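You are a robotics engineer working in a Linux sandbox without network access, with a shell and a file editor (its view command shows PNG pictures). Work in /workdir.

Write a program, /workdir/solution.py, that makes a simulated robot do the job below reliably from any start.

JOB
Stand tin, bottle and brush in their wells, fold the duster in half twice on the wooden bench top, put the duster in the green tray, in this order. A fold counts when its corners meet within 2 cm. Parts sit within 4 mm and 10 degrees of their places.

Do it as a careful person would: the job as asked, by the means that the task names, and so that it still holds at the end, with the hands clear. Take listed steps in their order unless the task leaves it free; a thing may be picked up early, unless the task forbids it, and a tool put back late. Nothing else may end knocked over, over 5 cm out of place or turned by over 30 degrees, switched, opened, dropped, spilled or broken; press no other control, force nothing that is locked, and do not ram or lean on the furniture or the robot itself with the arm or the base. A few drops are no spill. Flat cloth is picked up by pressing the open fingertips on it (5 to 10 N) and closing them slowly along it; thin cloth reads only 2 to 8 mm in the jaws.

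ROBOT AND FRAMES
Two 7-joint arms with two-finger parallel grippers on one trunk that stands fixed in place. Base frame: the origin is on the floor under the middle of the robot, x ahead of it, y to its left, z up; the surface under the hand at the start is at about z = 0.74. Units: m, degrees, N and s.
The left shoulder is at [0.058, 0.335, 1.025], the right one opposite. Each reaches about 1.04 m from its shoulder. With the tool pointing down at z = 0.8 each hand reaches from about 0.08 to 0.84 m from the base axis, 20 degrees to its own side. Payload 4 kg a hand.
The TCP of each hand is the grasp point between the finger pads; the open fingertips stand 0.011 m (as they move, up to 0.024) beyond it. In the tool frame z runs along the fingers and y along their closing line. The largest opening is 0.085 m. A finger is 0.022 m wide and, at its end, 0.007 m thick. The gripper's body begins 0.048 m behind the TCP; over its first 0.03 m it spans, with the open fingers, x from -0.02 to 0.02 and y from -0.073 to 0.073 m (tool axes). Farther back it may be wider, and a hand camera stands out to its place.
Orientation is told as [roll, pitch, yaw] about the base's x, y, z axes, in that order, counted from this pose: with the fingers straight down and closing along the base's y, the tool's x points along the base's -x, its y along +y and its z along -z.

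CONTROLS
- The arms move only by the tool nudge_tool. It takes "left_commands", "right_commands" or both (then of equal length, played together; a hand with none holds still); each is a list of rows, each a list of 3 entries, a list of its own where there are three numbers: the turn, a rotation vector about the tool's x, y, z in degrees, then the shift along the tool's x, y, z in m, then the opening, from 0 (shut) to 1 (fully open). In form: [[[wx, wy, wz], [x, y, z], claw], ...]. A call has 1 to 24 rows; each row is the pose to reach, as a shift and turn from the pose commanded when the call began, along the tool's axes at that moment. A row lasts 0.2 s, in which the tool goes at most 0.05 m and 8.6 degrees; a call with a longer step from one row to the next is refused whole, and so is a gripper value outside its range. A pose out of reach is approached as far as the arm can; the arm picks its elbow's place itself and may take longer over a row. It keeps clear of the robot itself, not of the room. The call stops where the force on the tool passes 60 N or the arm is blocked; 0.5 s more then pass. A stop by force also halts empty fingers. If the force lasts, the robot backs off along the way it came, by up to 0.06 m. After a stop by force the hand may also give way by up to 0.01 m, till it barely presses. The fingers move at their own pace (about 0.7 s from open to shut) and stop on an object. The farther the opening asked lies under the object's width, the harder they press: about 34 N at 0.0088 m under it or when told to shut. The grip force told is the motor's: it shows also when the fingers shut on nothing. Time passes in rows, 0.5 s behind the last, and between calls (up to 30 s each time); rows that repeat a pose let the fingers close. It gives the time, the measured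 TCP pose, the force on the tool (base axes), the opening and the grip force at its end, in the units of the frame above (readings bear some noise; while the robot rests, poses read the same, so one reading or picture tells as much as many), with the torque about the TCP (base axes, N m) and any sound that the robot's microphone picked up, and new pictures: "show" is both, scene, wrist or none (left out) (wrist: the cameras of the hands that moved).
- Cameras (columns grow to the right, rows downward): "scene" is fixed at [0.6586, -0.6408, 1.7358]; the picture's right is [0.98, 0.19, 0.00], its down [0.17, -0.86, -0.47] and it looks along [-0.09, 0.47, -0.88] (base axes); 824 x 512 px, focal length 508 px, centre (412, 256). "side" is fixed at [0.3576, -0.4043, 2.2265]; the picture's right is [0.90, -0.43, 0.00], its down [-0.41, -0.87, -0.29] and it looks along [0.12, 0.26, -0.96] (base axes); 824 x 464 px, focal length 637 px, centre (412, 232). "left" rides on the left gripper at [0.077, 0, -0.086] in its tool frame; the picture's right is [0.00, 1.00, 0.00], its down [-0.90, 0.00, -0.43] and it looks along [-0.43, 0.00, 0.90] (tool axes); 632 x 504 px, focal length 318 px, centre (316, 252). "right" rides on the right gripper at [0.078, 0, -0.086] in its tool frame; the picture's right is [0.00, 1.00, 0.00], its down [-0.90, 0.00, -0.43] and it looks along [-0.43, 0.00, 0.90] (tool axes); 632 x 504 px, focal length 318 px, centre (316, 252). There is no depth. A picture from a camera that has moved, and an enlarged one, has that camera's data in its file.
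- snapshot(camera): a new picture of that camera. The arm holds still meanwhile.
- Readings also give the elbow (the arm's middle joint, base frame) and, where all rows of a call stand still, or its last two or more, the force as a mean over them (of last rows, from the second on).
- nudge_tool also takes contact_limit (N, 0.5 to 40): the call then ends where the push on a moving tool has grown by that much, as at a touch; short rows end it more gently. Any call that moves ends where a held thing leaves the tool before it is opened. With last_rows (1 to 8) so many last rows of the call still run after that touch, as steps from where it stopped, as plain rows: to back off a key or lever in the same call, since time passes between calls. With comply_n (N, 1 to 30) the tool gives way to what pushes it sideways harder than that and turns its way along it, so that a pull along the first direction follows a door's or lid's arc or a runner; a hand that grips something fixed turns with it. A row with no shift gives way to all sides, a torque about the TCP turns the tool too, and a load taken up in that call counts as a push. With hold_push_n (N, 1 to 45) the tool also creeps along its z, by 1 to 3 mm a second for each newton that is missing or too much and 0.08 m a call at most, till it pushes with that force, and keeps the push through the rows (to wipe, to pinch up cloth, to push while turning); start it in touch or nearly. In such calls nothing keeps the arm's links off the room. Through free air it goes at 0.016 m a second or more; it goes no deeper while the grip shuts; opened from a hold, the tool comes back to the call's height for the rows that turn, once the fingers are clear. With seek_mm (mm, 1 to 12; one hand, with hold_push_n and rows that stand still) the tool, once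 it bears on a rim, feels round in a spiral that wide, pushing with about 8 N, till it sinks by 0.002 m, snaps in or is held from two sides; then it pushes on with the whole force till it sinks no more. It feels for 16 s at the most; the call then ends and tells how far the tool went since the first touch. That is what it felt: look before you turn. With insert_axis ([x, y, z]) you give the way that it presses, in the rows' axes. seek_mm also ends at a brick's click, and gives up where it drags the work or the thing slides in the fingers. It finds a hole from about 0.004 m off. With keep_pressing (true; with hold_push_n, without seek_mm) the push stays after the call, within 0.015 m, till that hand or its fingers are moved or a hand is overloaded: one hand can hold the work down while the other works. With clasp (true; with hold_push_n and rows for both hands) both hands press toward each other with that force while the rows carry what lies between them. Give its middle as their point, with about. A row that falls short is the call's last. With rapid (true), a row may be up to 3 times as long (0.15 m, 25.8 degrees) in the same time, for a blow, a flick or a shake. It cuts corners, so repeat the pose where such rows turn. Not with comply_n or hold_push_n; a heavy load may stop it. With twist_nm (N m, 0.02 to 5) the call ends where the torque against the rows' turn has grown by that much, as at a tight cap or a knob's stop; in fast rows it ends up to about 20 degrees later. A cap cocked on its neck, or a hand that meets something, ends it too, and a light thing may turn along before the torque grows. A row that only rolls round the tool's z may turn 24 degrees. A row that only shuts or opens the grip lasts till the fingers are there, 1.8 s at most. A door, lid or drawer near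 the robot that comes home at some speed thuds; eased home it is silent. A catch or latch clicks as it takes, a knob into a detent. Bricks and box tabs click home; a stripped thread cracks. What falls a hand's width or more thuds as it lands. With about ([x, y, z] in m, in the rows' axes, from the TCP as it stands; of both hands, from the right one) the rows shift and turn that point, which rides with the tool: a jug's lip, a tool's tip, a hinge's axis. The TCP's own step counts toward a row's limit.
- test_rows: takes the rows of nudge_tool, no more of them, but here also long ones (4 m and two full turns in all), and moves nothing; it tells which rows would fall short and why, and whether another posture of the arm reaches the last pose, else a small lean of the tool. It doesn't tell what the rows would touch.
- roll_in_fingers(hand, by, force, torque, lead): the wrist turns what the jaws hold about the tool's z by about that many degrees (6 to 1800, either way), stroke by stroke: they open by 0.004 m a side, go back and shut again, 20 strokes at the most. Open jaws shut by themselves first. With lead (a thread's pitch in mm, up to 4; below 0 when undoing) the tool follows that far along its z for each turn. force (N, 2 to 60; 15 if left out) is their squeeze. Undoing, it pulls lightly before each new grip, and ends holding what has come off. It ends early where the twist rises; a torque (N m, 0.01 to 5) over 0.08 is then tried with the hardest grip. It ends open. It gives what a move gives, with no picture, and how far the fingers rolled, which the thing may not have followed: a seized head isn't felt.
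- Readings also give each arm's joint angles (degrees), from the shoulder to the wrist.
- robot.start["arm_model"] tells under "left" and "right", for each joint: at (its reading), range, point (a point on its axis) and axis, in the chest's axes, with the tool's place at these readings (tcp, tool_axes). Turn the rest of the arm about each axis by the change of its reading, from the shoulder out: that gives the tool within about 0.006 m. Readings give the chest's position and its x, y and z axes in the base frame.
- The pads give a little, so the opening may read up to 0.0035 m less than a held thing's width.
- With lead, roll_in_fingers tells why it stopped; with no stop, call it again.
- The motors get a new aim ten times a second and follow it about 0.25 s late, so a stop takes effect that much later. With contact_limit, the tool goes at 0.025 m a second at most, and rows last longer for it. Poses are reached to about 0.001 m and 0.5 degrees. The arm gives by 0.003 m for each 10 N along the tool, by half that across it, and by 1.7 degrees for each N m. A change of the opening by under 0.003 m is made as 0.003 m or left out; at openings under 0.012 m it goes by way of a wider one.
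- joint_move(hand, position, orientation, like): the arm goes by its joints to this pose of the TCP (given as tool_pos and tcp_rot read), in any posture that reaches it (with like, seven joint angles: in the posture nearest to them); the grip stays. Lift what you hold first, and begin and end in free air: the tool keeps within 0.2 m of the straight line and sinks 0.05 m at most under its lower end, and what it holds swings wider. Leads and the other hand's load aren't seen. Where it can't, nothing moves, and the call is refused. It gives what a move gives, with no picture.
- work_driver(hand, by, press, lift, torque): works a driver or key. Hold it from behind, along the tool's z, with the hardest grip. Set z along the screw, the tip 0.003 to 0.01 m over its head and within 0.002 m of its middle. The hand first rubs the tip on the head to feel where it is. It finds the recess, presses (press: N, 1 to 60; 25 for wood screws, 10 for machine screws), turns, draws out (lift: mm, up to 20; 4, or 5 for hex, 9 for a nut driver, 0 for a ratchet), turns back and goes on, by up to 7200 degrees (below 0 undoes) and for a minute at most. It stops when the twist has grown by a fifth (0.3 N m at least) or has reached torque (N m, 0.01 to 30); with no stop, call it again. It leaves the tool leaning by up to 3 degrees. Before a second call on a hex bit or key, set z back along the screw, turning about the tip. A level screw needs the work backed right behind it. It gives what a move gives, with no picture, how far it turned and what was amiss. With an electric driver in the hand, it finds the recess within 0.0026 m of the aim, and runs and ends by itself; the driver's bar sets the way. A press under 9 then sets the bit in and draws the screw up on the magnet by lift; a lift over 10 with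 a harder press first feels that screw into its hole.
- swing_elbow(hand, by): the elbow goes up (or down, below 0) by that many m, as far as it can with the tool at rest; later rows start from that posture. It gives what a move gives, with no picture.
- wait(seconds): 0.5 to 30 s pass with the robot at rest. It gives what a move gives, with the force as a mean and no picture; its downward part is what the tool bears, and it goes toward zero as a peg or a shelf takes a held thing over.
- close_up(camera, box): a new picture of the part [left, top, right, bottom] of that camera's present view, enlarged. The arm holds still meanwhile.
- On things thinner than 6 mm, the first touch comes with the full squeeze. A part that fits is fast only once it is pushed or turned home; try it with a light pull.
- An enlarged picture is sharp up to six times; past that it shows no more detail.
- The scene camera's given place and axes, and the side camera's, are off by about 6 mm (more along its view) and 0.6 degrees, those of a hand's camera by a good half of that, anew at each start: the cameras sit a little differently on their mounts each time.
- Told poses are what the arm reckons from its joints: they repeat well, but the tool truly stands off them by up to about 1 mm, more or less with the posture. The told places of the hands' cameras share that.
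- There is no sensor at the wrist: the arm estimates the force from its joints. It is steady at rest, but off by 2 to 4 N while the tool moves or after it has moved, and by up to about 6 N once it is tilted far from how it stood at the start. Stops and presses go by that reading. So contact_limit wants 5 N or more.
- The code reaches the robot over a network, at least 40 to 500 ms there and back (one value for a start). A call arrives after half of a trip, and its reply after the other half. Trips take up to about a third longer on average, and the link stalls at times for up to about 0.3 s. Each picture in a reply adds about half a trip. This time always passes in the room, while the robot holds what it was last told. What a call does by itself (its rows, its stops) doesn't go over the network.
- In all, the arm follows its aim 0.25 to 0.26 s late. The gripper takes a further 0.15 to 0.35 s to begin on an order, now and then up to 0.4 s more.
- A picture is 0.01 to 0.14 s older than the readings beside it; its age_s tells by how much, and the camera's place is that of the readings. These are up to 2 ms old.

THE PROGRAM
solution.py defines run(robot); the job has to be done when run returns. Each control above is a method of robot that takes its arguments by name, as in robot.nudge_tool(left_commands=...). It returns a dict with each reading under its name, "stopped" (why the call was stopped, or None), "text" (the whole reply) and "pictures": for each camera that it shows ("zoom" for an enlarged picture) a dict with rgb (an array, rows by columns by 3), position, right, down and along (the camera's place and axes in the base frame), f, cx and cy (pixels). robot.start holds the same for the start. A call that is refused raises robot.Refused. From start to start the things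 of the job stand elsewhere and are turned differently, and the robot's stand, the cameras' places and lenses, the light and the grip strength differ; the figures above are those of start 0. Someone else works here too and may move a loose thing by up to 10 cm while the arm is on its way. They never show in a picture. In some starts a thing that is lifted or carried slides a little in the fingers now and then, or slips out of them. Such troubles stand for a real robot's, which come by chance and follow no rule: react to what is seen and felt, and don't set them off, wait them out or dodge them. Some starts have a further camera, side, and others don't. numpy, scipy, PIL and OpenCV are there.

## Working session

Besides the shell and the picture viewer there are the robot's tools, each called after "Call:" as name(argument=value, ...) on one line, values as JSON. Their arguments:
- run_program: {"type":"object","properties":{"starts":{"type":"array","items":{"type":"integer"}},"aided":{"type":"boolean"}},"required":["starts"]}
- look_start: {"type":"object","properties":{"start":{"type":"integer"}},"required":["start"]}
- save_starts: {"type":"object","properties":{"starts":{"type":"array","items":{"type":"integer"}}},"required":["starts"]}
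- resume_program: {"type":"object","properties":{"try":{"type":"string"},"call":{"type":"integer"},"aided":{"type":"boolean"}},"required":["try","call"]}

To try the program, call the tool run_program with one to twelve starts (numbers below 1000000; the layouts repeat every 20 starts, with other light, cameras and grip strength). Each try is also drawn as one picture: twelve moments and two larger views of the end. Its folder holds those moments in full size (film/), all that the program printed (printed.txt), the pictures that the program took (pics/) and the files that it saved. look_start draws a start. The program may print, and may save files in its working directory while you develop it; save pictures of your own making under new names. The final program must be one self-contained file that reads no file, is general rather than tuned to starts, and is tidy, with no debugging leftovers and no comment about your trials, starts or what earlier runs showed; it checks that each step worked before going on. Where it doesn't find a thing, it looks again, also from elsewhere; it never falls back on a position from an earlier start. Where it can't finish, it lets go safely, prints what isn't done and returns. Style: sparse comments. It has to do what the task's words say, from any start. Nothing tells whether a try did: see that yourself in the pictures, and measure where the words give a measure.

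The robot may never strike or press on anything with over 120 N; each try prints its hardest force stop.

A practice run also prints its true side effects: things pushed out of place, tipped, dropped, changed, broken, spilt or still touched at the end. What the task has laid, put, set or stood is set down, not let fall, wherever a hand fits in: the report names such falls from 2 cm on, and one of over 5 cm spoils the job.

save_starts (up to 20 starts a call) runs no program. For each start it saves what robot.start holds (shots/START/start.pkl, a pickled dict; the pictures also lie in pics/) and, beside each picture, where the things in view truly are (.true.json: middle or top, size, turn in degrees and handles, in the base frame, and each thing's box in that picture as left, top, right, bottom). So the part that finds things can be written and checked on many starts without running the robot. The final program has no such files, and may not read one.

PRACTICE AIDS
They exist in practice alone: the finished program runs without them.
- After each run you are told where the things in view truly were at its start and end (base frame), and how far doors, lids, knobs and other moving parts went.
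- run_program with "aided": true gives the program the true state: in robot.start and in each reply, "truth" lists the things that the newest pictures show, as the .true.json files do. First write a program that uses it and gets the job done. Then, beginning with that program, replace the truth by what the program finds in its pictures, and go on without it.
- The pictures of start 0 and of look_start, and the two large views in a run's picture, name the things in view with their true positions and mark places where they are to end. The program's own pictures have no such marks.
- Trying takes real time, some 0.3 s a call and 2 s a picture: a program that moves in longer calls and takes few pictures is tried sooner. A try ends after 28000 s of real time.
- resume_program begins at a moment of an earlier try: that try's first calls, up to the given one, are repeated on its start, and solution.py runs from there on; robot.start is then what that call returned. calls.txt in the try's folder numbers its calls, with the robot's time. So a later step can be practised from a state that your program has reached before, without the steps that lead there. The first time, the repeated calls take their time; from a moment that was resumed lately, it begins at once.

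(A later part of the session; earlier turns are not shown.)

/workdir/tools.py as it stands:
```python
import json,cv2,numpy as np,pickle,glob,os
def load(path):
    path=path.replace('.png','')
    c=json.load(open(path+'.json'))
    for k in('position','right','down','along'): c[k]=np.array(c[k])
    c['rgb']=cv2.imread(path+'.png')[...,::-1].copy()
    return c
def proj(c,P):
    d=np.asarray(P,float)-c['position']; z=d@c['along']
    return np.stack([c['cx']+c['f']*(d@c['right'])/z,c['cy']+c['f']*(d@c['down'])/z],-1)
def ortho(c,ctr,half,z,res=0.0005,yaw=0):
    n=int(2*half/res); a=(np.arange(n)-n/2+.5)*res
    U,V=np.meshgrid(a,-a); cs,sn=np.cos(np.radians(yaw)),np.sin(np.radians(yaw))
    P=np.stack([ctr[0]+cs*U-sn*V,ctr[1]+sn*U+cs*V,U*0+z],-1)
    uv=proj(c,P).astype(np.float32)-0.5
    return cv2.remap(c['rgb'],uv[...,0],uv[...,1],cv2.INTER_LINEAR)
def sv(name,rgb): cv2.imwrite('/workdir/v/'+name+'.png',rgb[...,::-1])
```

```bash
cd /workdir; cat dev/j.py
```

```text
class Trouble(Exception):
    pass


def reach(gap):
    """How far the fingertips stand beyond the TCP at this opening."""
    return np.sqrt(0.0573 ** 2 - (gap / 2 - 0.005) ** 2) - 0.0328


def hand_spheres(pose):
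    half, tip = pose.gap / 2, reach(pose.gap)
    side = [[x, half + 0.004, tip - z, 0.005] for x in (-0.007, 0.007) for z in (0.004, 0.016, 0.028)]
    side += [[0, half + 0.014, tip - 0.042, 0.016], [0, 0.044 + half / 4, -0.06, 0.02], [0.085, 0.018, -0.105, 0.028]]
    body = [[0, 0, -0.074, 0.026], [0.05, 0, -0.14, 0.035], [-0.055, 0, -0.115, 0.026]]
    body += [[0, 0, -z, 0.048] for z in (0.12, 0.17, 0.23, 0.3)]
    spheres = np.r_[side, np.array(side) * [1, -1, 1, 1], body]
    return pose.p + spheres[:, :3] @ pose.axes.T, spheres[:, 3]


def within_reach(hand, pose):
    arm = pose.p - 0.309 * pose.axes[:, 2] - [0.058, 0.335 * SIGN[hand], 1.025]
    return (0.28 < np.linalg.norm(arm) < 0.718 and pose.lean @ unit(arm) > -16
            and abs(pose.yaw - bearing(arm) - 180 * SIGN[hand]) < 135)


def easy_yaw(hand, p, yaw, period=360):
    """The turn, equal to yaw but for whole periods, that lies nearest the middle of the wrist's range."""
    middle = azimuth(hand, p) + 180 * SIGN[hand]
    return middle + wrap(yaw - middle, period)


class Workplace(Arms):
    """The arms with their cameras and what these have seen."""

    def __init__(self, robot):
        super().__init__(robot)
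        self.items, self.seated, self.tray, self.cloth = job_items(), [], None, None
        self.mount, self.gains = {}, {}

    def begin(self):
        views = []
        for hand in HANDS:
            picture = self.state['pictures'][hand]
            self.mount[hand] = camera_mount(picture, self.pose(hand), self.width(hand))
            self.gains[hand] = white_balance(View(picture, self.mount[hand]))
            views.append(View(picture, self.mount[hand], self.gains[hand]))
        self.low, self.high = find_bench(views)
        for hand in HANDS:
            if self.state[hand + '_joint angles'][1] < 0:
                self.unwind(hand)
        self.move_both({h: self.lookout(h, self.station(0.24 * SIGN[h])) for h in HANDS})
        views += [self.look(hand) for hand in HANDS]
        self.low, self.high = find_bench(views)
        for view in views:
            self.spot_tray(view)
            self.spot_items(view)
            self.cloth = find_cloth(view, self.on_top, BENCH) or self.cloth

    def unwind(self, hand):
        """Bring an arm into its usual posture, high over the top."""
        print('unwind', hand, self.state[hand + '_joint angles'])
        now = self.pose(hand)
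        if now.p[2] < 0.98:
            self.move(hand, now.but(p=at(now.p, 1.0)))
        self.call('joint_move', hand=hand, position=[0.36, 0.3 * SIGN[hand], 1.1], orientation=[0, 0, 180],
                  like=[0, 5, 0, 100, 0, 75, 0])

    def station(self, y):
        return np.array([self.high[0] - 0.21, (self.low[1] + self.high[1]) / 2 + y, BENCH])

    def lookout(self, hand, spot, height=0.35):
        return Pose(at(spot - X * 0.055, BENCH + height), 180 * SIGN[hand], X * 10)

    def look(self, hand):
        return View(self.snap(hand), self.mount[hand], self.gains[hand])

    def search(self, near, found):
        """Look from over a spot, then from other places, till found accepts a picture."""
        spots = [] if near is None else [near, near + [-0.06, 0.06, 0], near - [0.03, 0.08, 0]]
        spots += [self.station(y) - X * back for back in (0, 0.12) for y in (0.26, 0, -0.26)]
        for index, spot in enumerate(spots):
            spot = at([min(spot[0], self.high[0] - 0.15), spot[1]], BENCH)
            for hand in sorted(HANDS, key=lambda h: np.linalg.norm(self.pose(h).p - spot) + 0.2 * self.is_parked(h)):
                pose = self.lookout(hand, spot, 0.4 if index else 0.35)
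                if within_reach(hand, pose):
                    self.go(hand, pose)
                    if found(self.look(hand)):
                        return True
                    break
        return False

    def on_top(self, points, margin=0.0):
        return ((points[..., :2] > self.low + margin) & (points[..., :2] < self.high - margin)).all(-1)

    def on_tray(self, points, margin=0.0):
        return (abs(self.tray.local(points)[..., :2]) < Tray.HALF + margin).all(-1)

    def ground(self, p):
        """The height of what a thing would stand on there; None off the wooden top."""
        if self.tray and self.on_tray(p):
            return BENCH + (Tray.DECK if self.tray.local(p)[0] > 0.062 else Tray.FLOOR)
        return BENCH if self.on_top(p, -0.01) else None

    def spot_tray(self, view):
        tray = find_tray(view, [item for item in self.items if item not in self.seated], self.tray)
        self.tray = tray or self.tray
        for item in self.seated:
            item.foot = self.tray.well(item)
        return tray is not None

    def spot_items(self, view, sought=None):
        """Note where the loose items are; tells whether the sought one is among them."""
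        seen = []
        for item in self.items:
            if item not in self.seated:
                score, foot, axis = item.find(view, self.ground, item is sought)
                if score > (0.62 if item is sought else 0.68):
                    item.foot, item.axis = foot, axis
                    seen.append(item)
        return sought in seen

    def clearance(self, centres, radii, skip=None):
        """The least distance of these spheres from the wall, the things on the top and those beside it."""
        beside = np.maximum(centres[:, 1] - self.high[1], self.low[1] - centres[:, 1])
        gaps = [self.high[0] - centres[:, 0]]
        for start, height in ((0.03, 0.03), (0.1, 0.125)):
            gaps.append(np.hypot(np.maximum(start - beside, 0), np.maximum(centres[:, 2] - BENCH - height, 0)))
        gaps += [item.distance(centres) for item in self.items if item is not skip and item.foot is not None]
        return (np.min(gaps, 0) - radii).min()

    def room(self, hand, poses, skip=None):
        """The hand's least clearance in these poses; far below zero where the arm can't take them."""
        if not all(within_reach(hand, pose) for pose in poses):
            return -1
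        return min(self.clearance(*hand_spheres(pose), skip) for pose in poses)

    def parked(self, hand):
        return Pose([0.33, 0.55 * SIGN[hand], 1.0], 200 * SIGN[hand])

    def is_parked(self, hand):
        return np.linalg.norm(self.pose(hand).p - self.parked(hand).p) < 0.05

    def way(self, hand, pose):
        """Rows that take the empty hand to a pose over the things on the top."""
        now = self.pose(hand)
        if np.linalg.norm(now.p - pose.p) < 0.03 and abs(now.yaw - pose.yaw) < 10:
            return self.trace(now, [pose])
        return self.trace(now, [p.but(p=at(p.p, max(p.p[2], SAFE))) for p in (now, pose)] + [pose])

    def go(self, hand, pose):
        """Move one empty hand, with the other one out of its way."""
        other = HANDS[hand == 'left']
        for again in (False, True):
            for h in (other, hand):
                if self.state[h + '_joint angles'][5] < 0 or again and h == hand:
                    self.unwind(h)
            tracks = {hand: self.way(hand, pose)}
            if not self.is_parked(other):
                tracks[other] = self.way(other, self.parked(other))
                wait = max(len(tracks[other]) - len(tracks[hand]) + 3, 3)
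                tracks[hand] = [self.pose(hand)] * wait + tracks[hand]
            self.play(tracks)
            if self.is_at(hand, pose):
                return True
        return False


class Grip:
    """How a hand holds an item: its lean toward its camera's side and the item's foot in the tool's axes."""

    def __init__(self, hand, item, tilt, offset):
        self.hand, self.item, self.tilt, self.offset = hand, item, tilt, offset

    @classmethod
    def standing(cls, hand, item, tilt):
        sin, cos = np.sin(np.radians(tilt)), np.cos(np.radians(tilt))
        bite = min(item.height / 6, 0.012)
        up = item.tip + 0.011 * sin + bite * cos
        return cls(hand, item, tilt, np.array([-up * sin, 0, up * cos + reach(2 * item.radius) - bite]))

    @classmethod
    def lying(cls, hand, item, tilt):
        sin, cos = np.sin(np.radians(tilt)), np.cos(np.radians(tilt))
        along, under = item.height * 0.42, min(item.radius - 0.003 - 0.011 * sin, 0.008)
        return cls(hand, item, tilt, np.array([along * cos + under * sin, 0,
                                               along * sin - under * cos + reach(2 * item.radius)]))

    def pose(self, foot, yaw, spare=-0.005):
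        pose = Pose(foot, yaw, -heading(yaw) * self.tilt, 2 * (self.item.radius + spare))
        return pose.moved(-pose.axes @ self.offset)

    def way_in(self, foot, yaw, spare):
        return [self.pose(foot, yaw, spare).backed(back) for back in (0, 0.035, 0.07, HOVER)]


class Stowing(Workplace):
    """Standing the tin, the bottle and the brush in their wells."""

    def best_yaw(self, grip, foot, spare, wanted=None):
        yaws = azimuth(grip.hand, foot) + SIGN[grip.hand] * np.arange(50, 311, 10)
        wanted = yaws.mean() if wanted is None else wanted
        return max((min(self.room(grip.hand, grip.way_in(foot, yaw, spare), grip.item), 0.018)
                    - 2e-5 * abs(yaw - wanted), yaw) for yaw in yaws)

    def free_spots(self, item, near):
        """Level places, nearest first, where an item can be set down."""
        grid = np.stack(np.meshgrid(np.arange(0.3, 0.8, 0.04), np.arange(-0.5, 0.5, 0.04), BENCH), -1).reshape(-1, 3)
        spots = [p for p in grid[self.on_top(grid, 0.06) & ~self.on_tray(grid, 0.06)] if not self.cloth
                 or (abs((p - self.cloth.centre) @ self.cloth.axes)[:2] > self.cloth.size / 2 + 0.03).any()]
        spots += [self.tray.point([x, y, Tray.FLOOR]) for x in (-0.08, -0.02) for y in (-0.04, 0.04)]
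        spots = [p for p in spots if self.clearance(p[None] + Z * 0.02, 0.06, item) > 0]
        return sorted(spots, key=lambda p: np.linalg.norm(p - near))

    def take(self, grip, yaw):
        """Come up to an item by stages, checking that it is still where it was seen, and grip it."""
        hand, item = grip.hand, grip.item

        def pose():
            turn = yaw if item.upright else yaw + wrap(bearing(item.axis) - yaw)
            return grip.pose(item.foot, turn, 0.01)

        for move, back in ((self.go, HOVER), (self.move, 0.045)):
            move(hand, pose().backed(back))
            foot, axis = item.foot, item.axis
            if not self.spot_items(self.look(hand), item):
                item.foot = None
            if item.foot is None or np.linalg.norm(item.foot - foot) > 0.01 or item.axis @ axis < 0.95:
                self.move(hand, self.pose(hand).backed(HOVER - back))
                return False
        self.move(hand, pose().backed(0.03), pose(), step=0.015)
        self.play({hand: [pose().but(gap=2 * item.radius + g / 1000) for g in (12, 6, 1, -4, -10, -10, -10)]})
        self.note('gripped', item, hand)
        if self.holds(grip):
            return True
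        self.let_go(grip)
        return False

    def holds(self, grip):
        return abs(self.width(grip.hand) - 2 * grip.item.radius + 0.0005) < 0.004

    def let_go(self, grip):
        pose = self.pose(grip.hand).but(gap=2 * grip.item.radius + 0.01)
        self.play({grip.hand: [pose.but(gap=pose.gap - 0.006), pose, pose]})
        self.move(grip.hand, pose.backed(0.03), step=0.015)
        self.move(grip.hand, pose.backed(HOVER))

    def carry(self, grip, goal, goal_yaw):
        """Take an item to just over goal, no higher than the things in between require."""
        hand, item, now = grip.hand, grip.item, self.pose(grip.hand)
        foot = now.p + now.axes @ grip.offset
        count = int(max(np.linalg.norm(goal - foot) / 0.03, abs(goal_yaw - now.yaw) / 7)) + 2
        share = np.linspace(0, 1, count)
        base = BENCH + (0 if item.upright else item.radius)

        def route(moved, turned):
            return [(at(foot + (goal - foot) * m, base), now.yaw + (goal_yaw - now.yaw) * t) for m, t in zip(moved, turned)]

        steps = max((route(share, share), route(np.minimum(share * 1.5, 1), np.maximum(share * 1.5 - 0.5, 0))),
                    key=lambda r: sum(within_reach(hand, grip.pose(p + Z * 0.04, yaw)) for p, yaw in r))

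        def clear(index, lift):
            p, yaw = steps[index]
            axis = Z if item.upright else heading(yaw)
            body = p + Z * lift + axis * np.linspace(item.radius * 0.7, item.height, 4)[:, None]
            spheres = hand_spheres(grip.pose(p + Z * lift, yaw, 0))
            room = min(self.clearance(*spheres, item), self.clearance(body, item.radius, item))
            return room > (0.012 if 1 < index < count - 2 else 0.004)

        needed = [next((lift for lift in (0.04, 0.06, 0.08, 0.1) if clear(i, lift)), 0.12) for i in range(count)]
        poses = [grip.pose(p + Z * max(needed[max(i - 1, 0):i + 2]), yaw) for i, (p, yaw) in enumerate(steps)]
        return not self.move(hand, *poses, grip.pose(at(goal, base + 0.04), goal_yaw), step=0.035) and self.holds(grip)

    def lower(self, grip, goal, yaw):
        """Go down on goal till the item touches; gives how far over goal it then is."""
        self.move(grip.hand, grip.pose(goal + Z * 0.03, yaw), step=0.02)
        self.move(grip.hand, grip.pose(goal - Z * 0.003, yaw), step=0.005, contact_limit=6)
        self.note('touch', grip.item, grip.hand)
        return self.pose(grip.hand).p[2] - grip.pose(goal, yaw).p[2]

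    def set_down(self, grip, spots):
        """Put the held item on the first of these spots that has room for the hand."""
        for spot in spots:
            goal = spot + Z * (0 if grip.item.upright else grip.item.radius)
            merit, yaw = self.best_yaw(grip, goal, 0.005, self.pose(grip.hand).yaw)
            if merit > 0.008:
                if self.carry(grip, goal, yaw):
                    self.lower(grip, goal, yaw)
                return

    def insert(self, grip):
        hand, item = grip.hand, grip.item
        for _ in range(3):
            well = self.tray.well(item)
            merit, yaw = self.best_yaw(grip, well, 0.005, self.pose(hand).yaw)
            if merit < -0.003 or not self.carry(grip, well, yaw):
                return False
            if not self.spot_tray(self.look(hand)):
                self.move(hand, self.pose(hand).moved(Z * 0.1))
                if not self.spot_tray(self.look(hand)):
                    return False
            elif np.linalg.norm(self.tray.well(item) - well) < 0.008:
                return self.seat(grip, self.tray.well(item), yaw)
        return False

    def seat(self, grip, well, yaw):
        hand, home = grip.hand, grip.pose(well, yaw)
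        if self.lower(grip, well, yaw) > 0.003 and self.holds(grip):
            self.move(hand, home.moved(-Z * 0.003), step=0.004, contact_limit=6)
            self.note('again', grip.item, hand)
        if self.pose(hand).p[2] > home.p[2] + 0.011 and self.holds(grip):
            self.play({hand: [self.pose(hand)] * 3}, hold_push_n=9, seek_mm=5, insert_axis=(-Z @ home.axes).tolist())
            self.note('seek', grip.item, hand)
        return self.pose(hand).p[2] < home.p[2] + 0.013

    def sits(self, item, view):
        well = self.tray.well(item)
        score, foot, _ = item.confirm(view, well, Tray.DECK - Tray.FLOOR)
        print('sits', round(score, 2), (foot - well) * 1000)
        return score > 0.55 and np.linalg.norm(foot - well) < 0.004

    def locate(self, item, view):
        """Whether a picture shows the item, be it in its well or elsewhere."""
        if self.spot_tray(view) and self.sits(item, view):
            item.foot, item.axis = self.tray.well(item), Z
            self.seated.append(item)
        return item in self.seated or self.spot_items(view, item)

    def move_standing(self, item):
        """Take a standing item to its well, or into the tray first where no one grip serves both ends."""
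        options = []
        for hand, tilt in product(HANDS, (0, 12, 22, 30, 37, 44)):
            grip = Grip.standing(hand, item, tilt)
            take, yaw = self.best_yaw(grip, item.foot, 0.01)
            cost = 1.5e-4 * tilt + 0.003 * (hand == 'left')
            if take > -0.005:
                put, _ = self.best_yaw(grip, self.tray.well(item), 0.005, yaw)
                options.append((min(take, put) - cost, True, grip, yaw))
                if not self.on_tray(item.foot):
                    put, _ = self.best_yaw(grip, self.tray.middle, 0.005, yaw)
                    options.append((min(take, put) - cost - 0.011, False, grip, yaw))
        if not options:
            raise Trouble(f'no hand gets at the {item.name}')
        merit, direct, grip, yaw = max(options, key=lambda option: option[0])
        print(item.name, grip.hand, grip.tilt, round(yaw), round(merit, 4), direct)
        if not self.take(grip, yaw):
            return
        if not (direct and self.insert(grip)) and self.holds(grip):
            self.set_down(grip, [self.tray.middle] + self.free_spots(item, self.tray.middle))
        self.finish_move(grip)

    def finish_move(self, grip):
        item = grip.item
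        self.let_go(grip)
        item.foot = None
        self.locate(item, self.look(grip.hand))
        self.note('let go', item, grip.hand)

    def move_lying(self, item):
        """Stand a lying item up, or first turn it where the hand can't come from its top end."""
        options = []
        for hand, tilt in product(HANDS, (50, 0)):
            grip = Grip.lying(hand, item, tilt)
            yaw = easy_yaw(hand, item.foot, bearing(item.axis))
            room = self.room(hand, grip.way_in(item.foot, yaw, 0.01), item)
            options.append((min(room, 0.012) + 1.8e-4 * tilt - 1e-5 * abs(yaw - easy_yaw(hand, item.foot, 0, 1)), grip, yaw))
        merit, grip, yaw = max(options, key=lambda option: option[0])
        print(item.name, 'lying', grip.hand, grip.tilt, round(yaw), round(merit, 4))
        if merit < -0.005:
            raise Trouble(f'no hand gets at the fallen {item.name}')
        if not self.take(grip, yaw):
            return
        hand, spots = grip.hand, self.free_spots(item, item.foot)
        if grip.tilt:
            grip = Grip(hand, item, grip.tilt - 90, grip.offset)
            high = self.pose(hand).moved(Z * 0.07)
            item.axis = Z
            if not self.move(hand, high, high.but(lean=grip.pose(item.foot, high.yaw).lean), step=0.03):
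                self.set_down(grip, spots)
        else:
            for spot in [item.foot - Z * item.radius] + spots:
                goal, yaw = spot + Z * item.radius, azimuth(hand, spot) + 180 * SIGN[hand]
                if self.room(hand, Grip.lying(hand, item, 50).way_in(goal, yaw, 0.01) + [grip.pose(goal, yaw)], item) > 0.02:
                    if self.carry(grip, goal, yaw):
                        self.lower(grip, goal, yaw)
                    break
        self.finish_move(grip)

    def stand(self, item):
        near = None
        for _ in range(12):
            if not self.tray and not self.search(self.station(-0.26), self.spot_tray):
                raise Trouble('the tray is nowhere to be seen')
            if item.foot is None and not self.search(near, lambda view: self.locate(item, view)):
                raise Trouble(f'the {item.name} is nowhere to be seen')
            if item in self.seated:
                return
            (self.move_standing if item.upright else self.move_lying)(item)
            near = min((self.pose(hand) for hand in HANDS), key=lambda pose: pose.p[2]).backed(-HOVER).p
        raise Trouble(f'the {item.name} does not stand in its well')
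```

```bash
cd /workdir; cat dev/c.py dev/d.py dev/r4.py dev/r5.py
```

```text
class Span:
    """Both hands on one line of the duster.

    p is the middle between their fingertips and turn the line's bearing from the right hand to the left one. Each
    hand leans toward the other by its splay, and across the line by tilt; a tilted hand keeps its lower finger on it.
    """

    def __init__(self, p, turn, half, yaws, splay=(0, 0), tilt=0, gap=0.0):
        self.p, self.turn, self.half, self.yaws = np.array(p, float), turn, half, yaws
        self.splay, self.tilt, self.gap = splay, tilt, gap

    def but(self, **changes):
        return Span(**{**vars(self), **changes})

    def moved(self, shift):
        return self.but(p=self.p + shift)

    def __getitem__(self, hand):
        index, ahead, outward = HANDS.index(hand), heading(self.turn - 90), heading(self.turn) * SIGN[hand]
        pose = Pose(self.p + outward * self.half, self.turn + self.yaws[index],
                    ahead * self.tilt - outward * self.splay[index], self.gap)
        closing = pose.axes[:, 1] * np.sign(pose.axes[:, 1] @ ahead)
        return pose.backed(reach(self.gap)).moved(closing * self.gap / 2 * np.clip(self.tilt / 20, -1, 1))


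class Folding(Stowing):
    """Folding the duster twice and putting it in the tray."""

    def survey_cloth(self, near, z=BENCH + 0.002):
        def found(view):
            self.spot_tray(view)
            self.cloth = find_cloth(view, lambda p: self.on_top(p, -0.005), z)
            return self.cloth is not None

        if not self.search(near, found):
            raise Trouble('the duster is nowhere to be seen')
        self.dus('seen')
        return self.cloth

    def gather(self, span):
        """Bring the empty hands together over the top."""
        for hand in sorted(HANDS, key=self.is_parked):
            self.play({hand: self.way(hand, span[hand])})

    def press(self, span, push, hands=HANDS):
        self.play({h: [span[h].backed(-0.0017 * i) for i in (1, 2, 3)] for h in hands}, hold_push_n=push)
        self.dus('down')

    def pinch(self, span, push, hands=HANDS):
        """Press the open fingertips on the cloth and close them along it."""
        self.press(span, push, hands)
        self.play({h: [self.pose(h).but(gap=gap) for gap in np.linspace(span.gap, 0, 9)[1:]] for h in hands},
                  hold_push_n=push)
        self.play({h: [self.pose(h).moved(Z * 0.001 * i) for i in (1, 2, 3)] for h in hands})
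        self.dus('pinch')
        return all(self.width(hand) > 0.001 for hand in hands)

    def release(self, gap, away=0.0):
        poses = {hand: self.pose(hand).but(gap=gap) for hand in HANDS}
        self.play({h: [p, p] + self.trace(p, [p.moved(Z * 0.05 + away)], 0.03) for h, p in poses.items()})

    def strip_centre(self, cloth):
        """Where the once folded duster is to lie: clear of the tray, of the bench's edges and in easy reach."""
        x = np.clip(0.48, self.low[0] + 0.15, self.high[0] - 0.24)
        swept = np.stack(np.meshgrid(np.linspace(-0.13, 0.09, 8), np.linspace(-0.16, 0.16, 9), 0), -1).reshape(-1, 3)
        spots = [np.array([x, y, BENCH]) for y in np.arange(self.low[1] + 0.18, self.high[1] - 0.18, 0.01)]
        return max(spots, key=lambda p: -abs(p[1] - 0.03) - 0.5 * abs(p[1] - cloth.centre[1])
                   - self.on_tray(p + swept, 0.03).sum())

    def lay(self, span, ahead, track):
        """Lower the hanging duster and draw it flat; span is where its fold ends, ahead the way it is drawn."""
        poses = [span.but(tilt=span.tilt * share).moved(Z * height - ahead * back) for back, height, share in track]
        lost = self.move_both(poses[0], step=0.025)
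        self.dus('hang')
        lost = lost or self.move_both(*poses[1:], span, step=0.02)
        self.dus('laid %s' % lost)
        return not lost

    def fold_once(self, cloth):
        """Pinch the middles of two opposite edges, lift the duster by that line and lay it down doubled."""
        left, right = np.mean(cloth.side(3), 0), np.mean(cloth.side(1), 0)
        turn = bearing(left - right)
        centre = at((left + right) / 2 - heading(turn - 90) * self.P['shift'], BENCH + 0.0075)
        span = Span(centre, turn + self.P['skew'], np.linalg.norm(left - right) / 2 - 0.02, (0, -180), gap=0.04)
        self.gather(span.moved(Z * 0.12))
        if not all(cloth.still_lies(self.look(hand)) for hand in HANDS):
            return False
        self.move_both(span)
        if not self.pinch(span, 7):
            self.release(0.042)
            return False
        span = span.but(half=SIDE / 2 - 0.02, gap=0)
        self.move_both(span.but(p=at(centre, BENCH + 0.172)), step=0.025)
        end = self.strip_centre(cloth) + X * (SIDE / 4 - 0.008) + Z * 0.006
        self.lay(span.but(p=end, turn=90), X, ((0.21, 0.166, 0), (0.17, 0.121, 0), (0.042, 0.01, 0), (0.03, 0, 0)))
        self.release(0.042, X * 0.02)
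        return True

    def fold_again(self, cloth):
        P = self.P
        spine, loose = np.mean(cloth.side(2), 0), np.mean(cloth.side(0), 0)
        far = np.cross(unit(cloth.corners[3] - cloth.corners[2]), Z)
        middle = (spine + loose) / 2
        near_end, far_end = (cloth.edge(middle, far * side) for side in (-1, 1))
        ends = near_end + far * P['in0'], far_end - far * P['in1']
        span = Span(at(np.mean(ends, 0), BENCH + 0.012), bearing(-far) % 360, np.linalg.norm(ends[0] - ends[1]) / 2,
                    (0, -360), P['splay'], gap=P['gap'])
        self.gather(span.moved(Z * 0.1))
        if not all([cloth.still_lies(self.look(hand)) for hand in HANDS]):
            print('moved?')
        if P['mode'] == 'peel':
            start = span.moved(far * P['from'])
            self.move_both({'left': start['left'], 'right': span['right']})
            self.press(start, 6, ['left'])
            now = self.pose('left')
            self.play({'left': [now.moved(far * d) for d in np.linspace(0, P['peel'], 6)[1:]]}, hold_push_n=6)
            self.move('left', self.pose('left').moved(Z * 0.007), span['left'], step=0.01)
            self.wrist('left')
            self.pinch(span, P['push'])
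        if P['mode'] == 'tent':
            self.move_both({'left': span['left'].backed(0.04), 'right': span.but(gap=0.08)['right']})
            self.pinch(span.but(gap=0.08), P['push'], ['right'])
            self.move('right', self.pose('right').moved(Z * P['lift'] + far * P['pull']), step=0.01)
            self.wrist('left'); self.dus('up')
            span = span.moved(far * P['follow'])
            self.move('left', span['left'], step=0.02)
            self.pinch(span, P['push'], ['left'])
        if P['mode'] == 'rock':
            start = span.but(splay=(-6, 15)).moved(-far * 0.005)
            self.move_both({'left': start['left'], 'right': span.but(splay=(0, 15))['right'].backed(0.05)})
            self.press(start, 6, ['left'])
            now = self.pose('left')
            self.play({'left': [now.moved(far * d) for d in np.linspace(0, P['peel'], 6)[1:]]}, hold_push_n=6)
            self.move('left', span.moved(far * (P['peel'] - 0.012) - Z * 0.003)['left'], turn=5)
            self.move('right', span['right'])
            self.wrist('left')
            self.pinch({'left': self.pose('left'), 'right': span['right']} and span.moved(far * (P['peel'] - 0.012) / 2).but(half=span.half - (P['peel'] - 0.012) / 2), P['push'])
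        if P['mode'] == 'both':
            self.move_both(span); self.wrist('left')
            self.pinch(span, P['push'])
        self.wrist('left')
        span = span.but(gap=0, half=span.half + P['stretch'])
        high = span.but(p=at(span.p, BENCH + 0.172))
        self.move_both(high, step=0.025)
        self.dus('up'); zoom(self, high.p - Z * 0.08, 0.17)
        end = span.but(p=np.array([0.48, 0.0, BENCH + 0.011]), turn=90, splay=P['splay2'], tilt=P['tilt'])
        self.lay(end, -X, ((0.21, 0.161, 0), (0.17, 0.116, 0.3), (0.042, 0.01, 1), (0.03, 0, 1)))
        self.move_both(*[end.but(gap=gap) for gap in (0.008, 0.016, 0.024, 0.03, 0.03)])
        self.move_both({h: end.but(gap=0.03)[h].backed(0.04) for h in HANDS}, step=0.012)
        self.move_both(end.but(gap=0.03, tilt=0, splay=(10, 10), half=0.12).moved(Z * 0.15))
        self.end = end
        return True

    def duster(self):
        cloth = self.survey_cloth(self.cloth.centre if self.cloth else None)
        self.fold_once(cloth)
        cloth = self.survey_cloth(self.strip_centre(cloth))
        self.fold_again(cloth)
        cloth = self.survey_cloth(self.end.p + X * 0.07, BENCH + 0.005)
        zoom(self, cloth.centre, 0.14)

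import traceback,time,os,re
_log=open('log.txt','w')
np.set_printoptions(precision=1,suppress=True,linewidth=200)
def print(*a):
    _log.write(' '.join(str(x) for x in a)+'\n'); _log.flush()
NAME={'tin':'polish tin','bottle':'oil bottle','brush':'track brush'}
def variant(): return int(re.search(r'start(\d+)', os.getcwd()).group(1))//20
def thing(a,name): return next((t for t in a.state.get('truth',[]) if t['name']==name),None)
def note(a,tag,item,hand):
    t=thing(a,NAME[item.name]); p=a.pose(hand); g=thing(a,'green tray')
    s=f"{a.state['time']:.0f}s {tag} w{a.width(hand)*1000:.1f} F{np.round(a.state[hand+'_wrist_force']).astype(int)}"
    if t:
        c=np.array(t['centre']); s+=f" inhand{(c-p.p)@p.axes*1000} tilt{t['tilt']} z{(t['foot_top_z'][0]-BENCH)*1000:.0f}"
        if g: s+=f" well{(c-Tray(*g['centre'][:2],g['yaw']).well(item))[:2]*1000} tray{(a.tray.origin-g['centre'])[:2]*1000}"
    if tag=='seek': s+=' '+' '.join(l for l in a.state['text'].split('\n') if not l.startswith(('left_','right_','time','chest')))[:300]
    print(s)
Workplace.note=note
def dus(a,tag=''):
    t=thing(a,'duster'); s=f"{a.state['time']:.0f}s {tag} w{a.width('left')*1000:.1f}/{a.width('right')*1000:.1f}"
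    if tag=='seen': s=f"{a.state['time']:.0f}s seen {a.cloth.size*1000} {a.cloth.fill:.2f} yaw{a.cloth.yaw:.0f}"
    if tag=='down': s+=' z'+' '.join('%.1f'%((a.pose(h).backed(-reach(a.width(h))).p[2]-BENCH)*1000) for h in HANDS)
    if t and tag.split()[0] in('seen','hang','up'):
        C=np.array(t['own_corners']); D=lambda i,j: round(1000*np.linalg.norm(C[i]-C[j])); V=lambda i,j:'(%d %d %d)'%tuple(np.round((C[i]-C[j])*1000))
        s+=f" top{(t['top_z']-.74)*1000:.0f}"
        if D(0,1)<100: s+=f" MAX {max(D(i,j) for i in range(4) for j in range(4))} 0-3{V(0,3)} 1-2{V(1,2)} 3-2{V(3,2)}"
        elif D(0,3)<100: s+=f" 0-3{V(0,3)} 1-2{V(1,2)} len {D(0,1)} {D(3,2)}"
    if tag=='hang' and not t: return
    print(s)
Workplace.dus=dus

import pickle
_look=Workplace.look
def look(a,hand):
    pic=a.snap(hand)
    if 'truth' in a.state:
        d={k:v for k,v in pic.items() if k!='rgb'}; d['jpg']=cv2.imencode('.png',pic['rgb'])[1]
        a.dump=getattr(a,'dump',0)+1
        pickle.dump(dict(pic=d,mount=a.mount[hand],gains=a.gains[hand],truth=a.state['truth'],hand=hand,time=a.state['time'],seated=[i.name for i in a.seated],width=a.width(hand),
          tray=a.tray and (*a.tray.origin[:2],a.tray.yaw),low=a.low,high=a.high),open('look%03d.pkl'%a.dump,'wb'))
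    return View(pic,a.mount[hand],a.gains[hand])
Workplace.look=look
_play=Arms.play
def play(a,tracks,**o):
    r=_play(a,tracks,**o)
    for h,rows in tracks.items():
        e=np.linalg.norm(a.pose(h).p-rows[-1].p); ang=np.degrees(Rotation.from_matrix(a.pose(h).axes.T@rows[-1].axes).magnitude())
        if not o and (r or e>0.007 or ang>2.5):
            print('OFF',f"{a.state['time']:.0f}s",h,round(e*1000),round(ang),rows[-1].p*1000,round(rows[-1].yaw),rows[-1].lean,a.state[h+'_joint angles'],' '.join(l for l in a.state['text'].split('\n') if not l.startswith(('left_','right_','time','chest')) and 'allow a turn' not in l)[:200])
    return r
Arms.play=play
def zoom(a,p,r=0.2,cam='scene'):
    if not hasattr(a,'scene'): a.scene=View(a.snap(cam))
    v=a.scene; c=v.project(p); s=r*v.focal/np.linalg.norm(p-v.place)
    a.call('close_up',camera=cam,box=[int(max(0,c[0]-s)),int(max(0,c[1]-s*.8)),int(min(824,c[0]+s)),int(min(512,c[1]+s*.8))])

def wrist(a,h): a.call('close_up',camera=h,box=[176,180,456,404])
Workplace.wrist=wrist
def run(robot):
    a=Folding(robot); k=variant()%3
    a.P=dict(low1=0.03,iron=[0,0.007,0.004][k],pitch=45,gap=0.08,inset=0.014,push=10,track=((0.33,0.24,0),(0.3,0.195,0.1),(0.2,0.14,0.4),(0.045,0.02,1),(0.028,0.01,1),(0.008,0.01,1)))
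    print('iron',a.P['iron'])
    try:
        a.begin()
        for it in a.items: a.stand(it)
        a.duster()
    except Exception: print(traceback.format_exc())
def run(robot):
    a=Folding(robot); k=variant()%6
    a.P=dict(shift=-0.002,skew=0,in0=0.016,in1=0.012,splay=(25,0),gap=0.065,push=8,stretch=0.0,splay2=(15,15),tilt=25,mode='peel',peel=0.018,lift=0.02,pull=0,follow=0); a.P['from']=0.004
    V=[{},dict(peel=0.028,in0=0.018,tilt=0),dict(mode='tent',in0=0.022,gap=0.07),dict(mode='tent',lift=0.05,pull=0.025,follow=0.02,in0=0.022,gap=0.07,tilt=0),dict(mode='rock',peel=0.018),dict(mode='tent',lift=0.07,pull=0.0,follow=0.01,in0=0.022,gap=0.07)][k]; a.P.update(V); print(V)
    try:
        a.begin()
        a.duster()
    except Exception: print(traceback.format_exc())
```

```bash
cd /workdir; cat dev/c_corner.py; cat mont.py ld.py lay.py; ls runs | tail -20
```

```text
def tip_pose(tip, inward, tilt, gap, yaw):
    """The hand leaning along its closing line, with the inner edge of its lower fingertip at tip."""
    pose = Pose(tip, yaw, inward * tilt, gap)
    across = inward * np.cos(np.radians(tilt)) + Z * np.sin(np.radians(tilt))
    return pose.backed(reach(gap)).moved(across * gap / 2)


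class Laying:
    """A drag that lays the hanging duster flat. Its fold comes to lie at spot, with the rest inward of it.

    track gives the fingertips' distance from spot, their height and how far the hand has come from hang, its
    first pose, to its last one.
    """

    def __init__(self, spot, inward, yaw, tilt, hang, trail, track):
        self.inward, self.yaw, self.tilt = inward, yaw, tilt
        self.tip = spot + trail * track[-1][0] + Z * track[-1][1]
        self.poses = [hang.toward(self.opened(0), share).but(p=spot + trail * d + Z * h).backed(reach(0))
                      for d, h, share in track]

    def opened(self, gap):
        return tip_pose(self.tip, self.inward, self.tilt, gap, self.yaw)


class Folding(Stowing):
    """Folding the duster twice and putting it in the tray."""

    def survey_cloth(self, near, z=BENCH + 0.002):
        def found(view):
            self.spot_tray(view)
            self.cloth = find_cloth(view, lambda p: self.on_top(p, -0.005), z)
            return self.cloth is not None

        if not self.search(near, found):
            raise Trouble('the duster is nowhere to be seen')
        self.dus('seen')
        return self.cloth

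    def pinch(self, poses, push):
        """Press the open fingertips on the cloth and close them along it."""
        self.play({h: [p.moved(-Z * 0.0017 * i) for i in (1, 2, 3)] for h, p in poses.items()}, hold_push_n=push)
        down = {hand: self.pose(hand) for hand in poses}
        self.play({h: [p.but(gap=p.gap * max(0, 1 - i / 8)) for i in range(1, 11)] for h, p in down.items()},
                  hold_push_n=push)
        self.play({hand: [self.pose(hand).moved(Z * 0.002)] * 3 for hand in poses})
        self.dus('pinch')
        return all(self.width(hand) > 0.001 for hand in poses)

    def release(self, hands, gap, away=0.0):
        poses = {hand: self.pose(hand).but(gap=gap) for hand in hands}
        self.play({h: [p, p] + self.trace(p, [p.moved(Z * 0.05 + away)], 0.03) for h, p in poses.items()})

    def strip_centre(self, cloth):
        """Where the once folded duster is to lie: clear of the tray, of the bench's edges and in easy reach."""
        x = np.clip(0.48, self.low[0] + 0.15, self.high[0] - 0.14)
        swept = np.stack(np.meshgrid(np.linspace(-0.13, 0.09, 8), np.linspace(-0.16, 0.16, 9), 0), -1).reshape(-1, 3)
        spots = [np.array([x, y, BENCH]) for y in np.arange(self.low[1] + 0.18, self.high[1] - 0.18, 0.01)]
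        return max(spots, key=lambda p: -abs(p[1] - 0.03) - 0.5 * abs(p[1] - cloth.centre[1])
                   - self.on_tray(p + swept, 0.03).sum())

    def fold_once(self, cloth):
        """Pinch the middles of two opposite edges, lift the duster by that line and lay it down doubled."""
        edges = {'left': np.mean(cloth.side(3), 0), 'right': np.mean(cloth.side(1), 0)}
        centre, across = at(edges['left'] + edges['right'], 2 * BENCH) / 2, unit(edges['left'] - edges['right'])
        half = np.linalg.norm(edges['left'] - edges['right']) / 2 - 0.02

        def pair(p, across=Y, half=SIDE / 2 - 0.02, gap=0.0):
            return {h: Pose(p + across * SIGN[h] * half, bearing(across) - 90 + 90 * SIGN[h], gap=gap) for h in HANDS}

        over = pair(centre + Z * 0.15, across, half, 0.04)
        for hand in sorted(HANDS, key=self.is_parked):
            self.play({hand: self.way(hand, over[hand])})
        if not all(cloth.still_lies(self.look(hand)) for hand in HANDS):
            return False
        down = pair(centre + Z * 0.03, across, half, 0.04)
        self.move_both(down)
        if not self.pinch(down, 7):
            self.release(HANDS, 0.042)
            return False
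        end = self.strip_centre(cloth) + X * (SIDE / 4 - 0.008) + Z * self.P['low1']
        lost = (self.move_both(pair(centre + Z * 0.196, across), pair(at(end - X * 0.21, BENCH + 0.196)), step=0.025)
                or self.move_both(pair(at(end - X * 0.17, BENCH + 0.151)), pair(end - X * 0.042 + Z * 0.01),
                                  pair(end - X * 0.03), pair(end), step=0.02))
        self.dus('laid1 %s' % lost)
        if self.P['iron']:
            self.play({h: [self.pose(h).but(gap=0.03)] for h in HANDS})
            self.move_both(*[{h: self.pose(h).but(p=at(self.pose(h).p + X * d, BENCH + reach(0.03) + self.P['iron'])) for h in HANDS} for d in (0, 0.035)], step=0.008)
        self.release(HANDS, 0.042, X * 0.02)
        return True

    def bench_laying(self, hand, near):
        """The best way to lay the duster, hanging by its middle, on the bare top."""
        options = []
        swept = np.array([[0, 0, 0], [0.11, 0.115, 0], [0.11, -0.115, 0], [0.2, 0.08, 0], [0.2, -0.08, 0], [0.3, 0, 0]])
        for turn, x, y in product((135, 120, 105, 90), np.arange(0.42, 0.66, 0.03), np.arange(-0.15, 0.2, 0.03)):
            spot = np.array([x, y, BENCH])
            covered = spot + swept @ spin(Z * turn).T
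            if self.on_top(covered, 0.01).all() and not self.on_tray(covered, 0.04).any():
                hang = Pose(spot, easy_yaw(hand, spot, turn + 90), heading(turn - 90) * self.P['pitch'], 0)
                laying = Laying(spot, heading(turn - 45), hang.yaw - 45, 40, hang, heading(turn), self.P['track'])
                room = self.room(hand, laying.poses + [laying.opened(0.04).backed(0.05)])
                options.append((min(room, 0.025) + 2e-4 * turn - 0.05 * np.linalg.norm(spot - near), laying))
        return max(options, key=lambda option: option[0], default=(-1, None))

    def tray_laying(self, hand, skew):
        options = []
        for side, flip, tilt, start, end in product((90, -90, 180), (90, -90), (40, 32, 24, 16, 8), (0.235, 0.21),
                                                    (0.078, 0.068)):
            inward = heading(self.tray.yaw + side)
            yaw = easy_yaw(hand, self.tray.middle, bearing(inward) + flip)
            track = ((start, 0.185, 0.5), (start - 0.03, 0.13, 0.5), (0.043, 0.017, 1), (0.028, 0.009, 1), (0.008, 0.009, 1))
            spot = self.tray.middle - inward * end + heading(yaw) * skew
            laying = Laying(spot, inward, yaw, tilt, Pose(spot, yaw, gap=0), inward, track)
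            room = self.room(hand, laying.poses + [laying.opened(0.03).backed(0.05)])
            options.append((min(room, 0.012) + 2e-4 * tilt + 0.2 * (start + end) - 1e-5 * abs(yaw - self.pose(hand).yaw), laying))
            laying.info=(round(room,4),side,flip,tilt,start,end)
        return max(options, key=lambda option: option[0])

    def lay(self, hand, laying):
        print('lay', hand, laying.tip * 1000, round(bearing(laying.inward)), round(laying.yaw), laying.tilt)
        lost = self.move(hand, laying.poses[0], step=0.025)
        self.dus('hang %s' % lost)
        lost = lost or self.move(hand, *laying.poses[1:], step=0.018)
        self.play({hand: [laying.opened(gap) for gap in (0.008, 0.016, 0.024, 0.03, 0.03)]})
        self.move(hand, laying.opened(0.03).backed(0.04), step=0.012)
        self.dus('laid %s' % lost)

    def fold_again(self, cloth):
        """Pinch the middle of the first fold, lift the duster by it and lay it down doubled again."""
        crease = np.mean(cloth.side(2), 0)
        far = np.cross(unit(cloth.corners[3] - cloth.corners[2]), Z)
        gap = self.P['gap']
        spot = at(crease - far * self.P['inset'], BENCH + reach(gap) + 0.008)
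        hand = 'left'
        seed = Pose(spot, easy_yaw(hand, spot, bearing(far) + 180), gap=gap)
        self.go(hand, seed.moved(Z * 0.09))
        if not cloth.still_lies(self.look(hand)):
            return False
        self.move(hand, seed)
        self.pinch({hand: seed}, self.P['push'])
        _, laying = self.bench_laying(hand, at([0.56, 0.0], BENCH))
        now, lean = self.pose(hand), far * self.P['pitch']
        self.move(hand, now.but(p=at(now.p - far * 0.03, BENCH + 0.1), lean=lean / 2),
                  now.but(p=at(now.p - far * 0.08, BENCH + 0.26), lean=lean), step=0.02)
        self.lay(hand, laying)
        self.spine = laying
        return True

    def scoop(self, hand, cloth):
        """Slide one finger under the spine of the folded duster, grip it and lift it; gives its middle's offset."""
        ends = min((cloth.side(i) for i in range(4)), key=lambda s: (s[0] + s[1]) @ self.spine.inward)
        along = unit(ends[1] - ends[0])
        inward, middle = np.cross(Z, along), np.mean(ends, 0)
        yaw = easy_yaw(hand, middle, bearing(inward) + 90)
        tip = at(middle - along * 0.02 + inward * 0.009, BENCH + 0.006)
        pose = tip_pose(tip, inward, 40, 0.04, yaw)
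        self.go(hand, pose.moved(Z * 0.08 - inward * 0.04))
        if not cloth.still_lies(self.look(hand)):
            return None
        self.move(hand, pose.moved(Z * 0.03 - inward * 0.03), pose.moved(-inward * 0.025), step=0.03)
        self.move(hand, pose, step=0.006)
        rows = [tip_pose(tip, inward, 40, gap, yaw).but(gap=gap - 0.005) for gap in np.linspace(0.04, 0.005, 8)]
        self.play({hand: rows + [tip_pose(tip + Z * 0.001, inward, 40, 0.004, yaw).but(gap=0)] * 4})
        self.dus('scoop')
        self.move(hand, Pose(at(pose.p + inward * 0.09, BENCH + 0.21), yaw, gap=0), step=0.02)
        return 0.02

    def duster(self):
        cloth = self.survey_cloth(self.cloth.centre if self.cloth else None)
        while not self.fold_once(cloth):
            cloth = self.survey_cloth(cloth.centre)
        cloth = self.survey_cloth(self.strip_centre(cloth))
        while not self.fold_again(cloth):
            cloth = self.survey_cloth(cloth.centre)
        cloth = self.survey_cloth(self.spine.tip + self.spine.inward * 0.07, BENCH + 0.005)
        while (skew := self.scoop('right', cloth)) is None:
            cloth = self.survey_cloth(cloth.centre, BENCH + 0.005)
        _, laying = self.tray_laying('right', skew)
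        print(laying.info)
        self.lay('right', laying)
        self.survey_cloth(self.tray.middle, BENCH + 0.009)
import sys,cv2,numpy as np,glob,os
def mont(files,out,cols=3,w=520):
    ims=[]
    for f in files:
        im=cv2.imread(f) if isinstance(f,str) else f
        h=int(w*0.8); s=min(w/im.shape[1],h/im.shape[0])
        im=cv2.resize(im,None,fx=s,fy=s,interpolation=cv2.INTER_AREA)
        c=np.zeros((h,w,3),np.uint8); c[:im.shape[0],:im.shape[1]]=im[:h,:w]
        if isinstance(f,str): cv2.putText(c,os.path.basename(f)[:-4],(4,16),0,0.5,(0,0,255),1)
        ims.append(c)
    while len(ims)%cols: ims.append(ims[0]*0)
    cv2.imwrite(out,np.vstack([np.hstack(ims[i:i+cols]) for i in range(0,len(ims),cols)]))
if __name__=='__main__':
    mont(sys.argv[3:],'/workdir/v/m.png',int(sys.argv[1]),int(sys.argv[2]))
import pickle,os,json,glob,time,sys
from tools import load,sv
from lay import things
def use(*files):
    g={}
    exec(compile(''.join(open('/workdir/dev/'+f).read() for f in files),'cat','exec'),g); return g
class R:
    def __init__(s,n): s.start=pickle.load(open(f'/workdir/shots/{n}/start.pkl','rb'))
STARTS=sorted(int(x) for x in os.listdir('/workdir/shots'))
import json,glob,numpy as np
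def things(s):
    T={}
    for f in glob.glob(f'/workdir/shots/{s}/pics/*.true.json'):
        for t in json.load(open(f))['things']:
            k=t['name']+('_top' if 'top' in t and t['name']=='green tray' else '')
            T.setdefault(k,t)
    return T
if __name__=='__main__':
  SL=np.array([.058,.335]);SR=np.array([.058,-.335])
  for s in range(20):
    T=things(s); tr=T['green tray']; y=np.radians(tr['yaw']); R=np.array([[np.cos(y),-np.sin(y)],[np.sin(y),np.cos(y)]])
    b=T['wooden bench top']['top']
    o=f"{s:2d} bench {b[0]:.2f} {b[1]:.2f} tray {tr['centre'][0]:.2f} {tr['centre'][1]:.2f} {tr['yaw']:4.0f} dus {T['duster']['centre'][0]:.2f} {T['duster']['centre'][1]:.2f}|"
    for n,w in(('polish tin',-.061),('oil bottle',.012),('track brush',.072)):
        W=np.array(tr['centre'][:2])+R@[.101,w]
        if n not in T: o+=' ?'; continue
        p=np.array(T[n]['centre'][:2])
        o+=f" ({p[0]:.2f} {p[1]:.2f}) L{np.linalg.norm(p-SL):.2f} R{np.linalg.norm(p-SR):.2f} wL{np.linalg.norm(W-SL):.2f} wR{np.linalg.norm(W-SR):.2f}|"
    print(o)
025_start176
025_start181
025_start182
025_start183
025_start184
025_start207
025_start208
025_start209
026_start112
026_start12
026_start32
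026_start52
026_start72
026_start92
027_start119
027_start19
027_start39
027_start59
027_start79
027_start99
```

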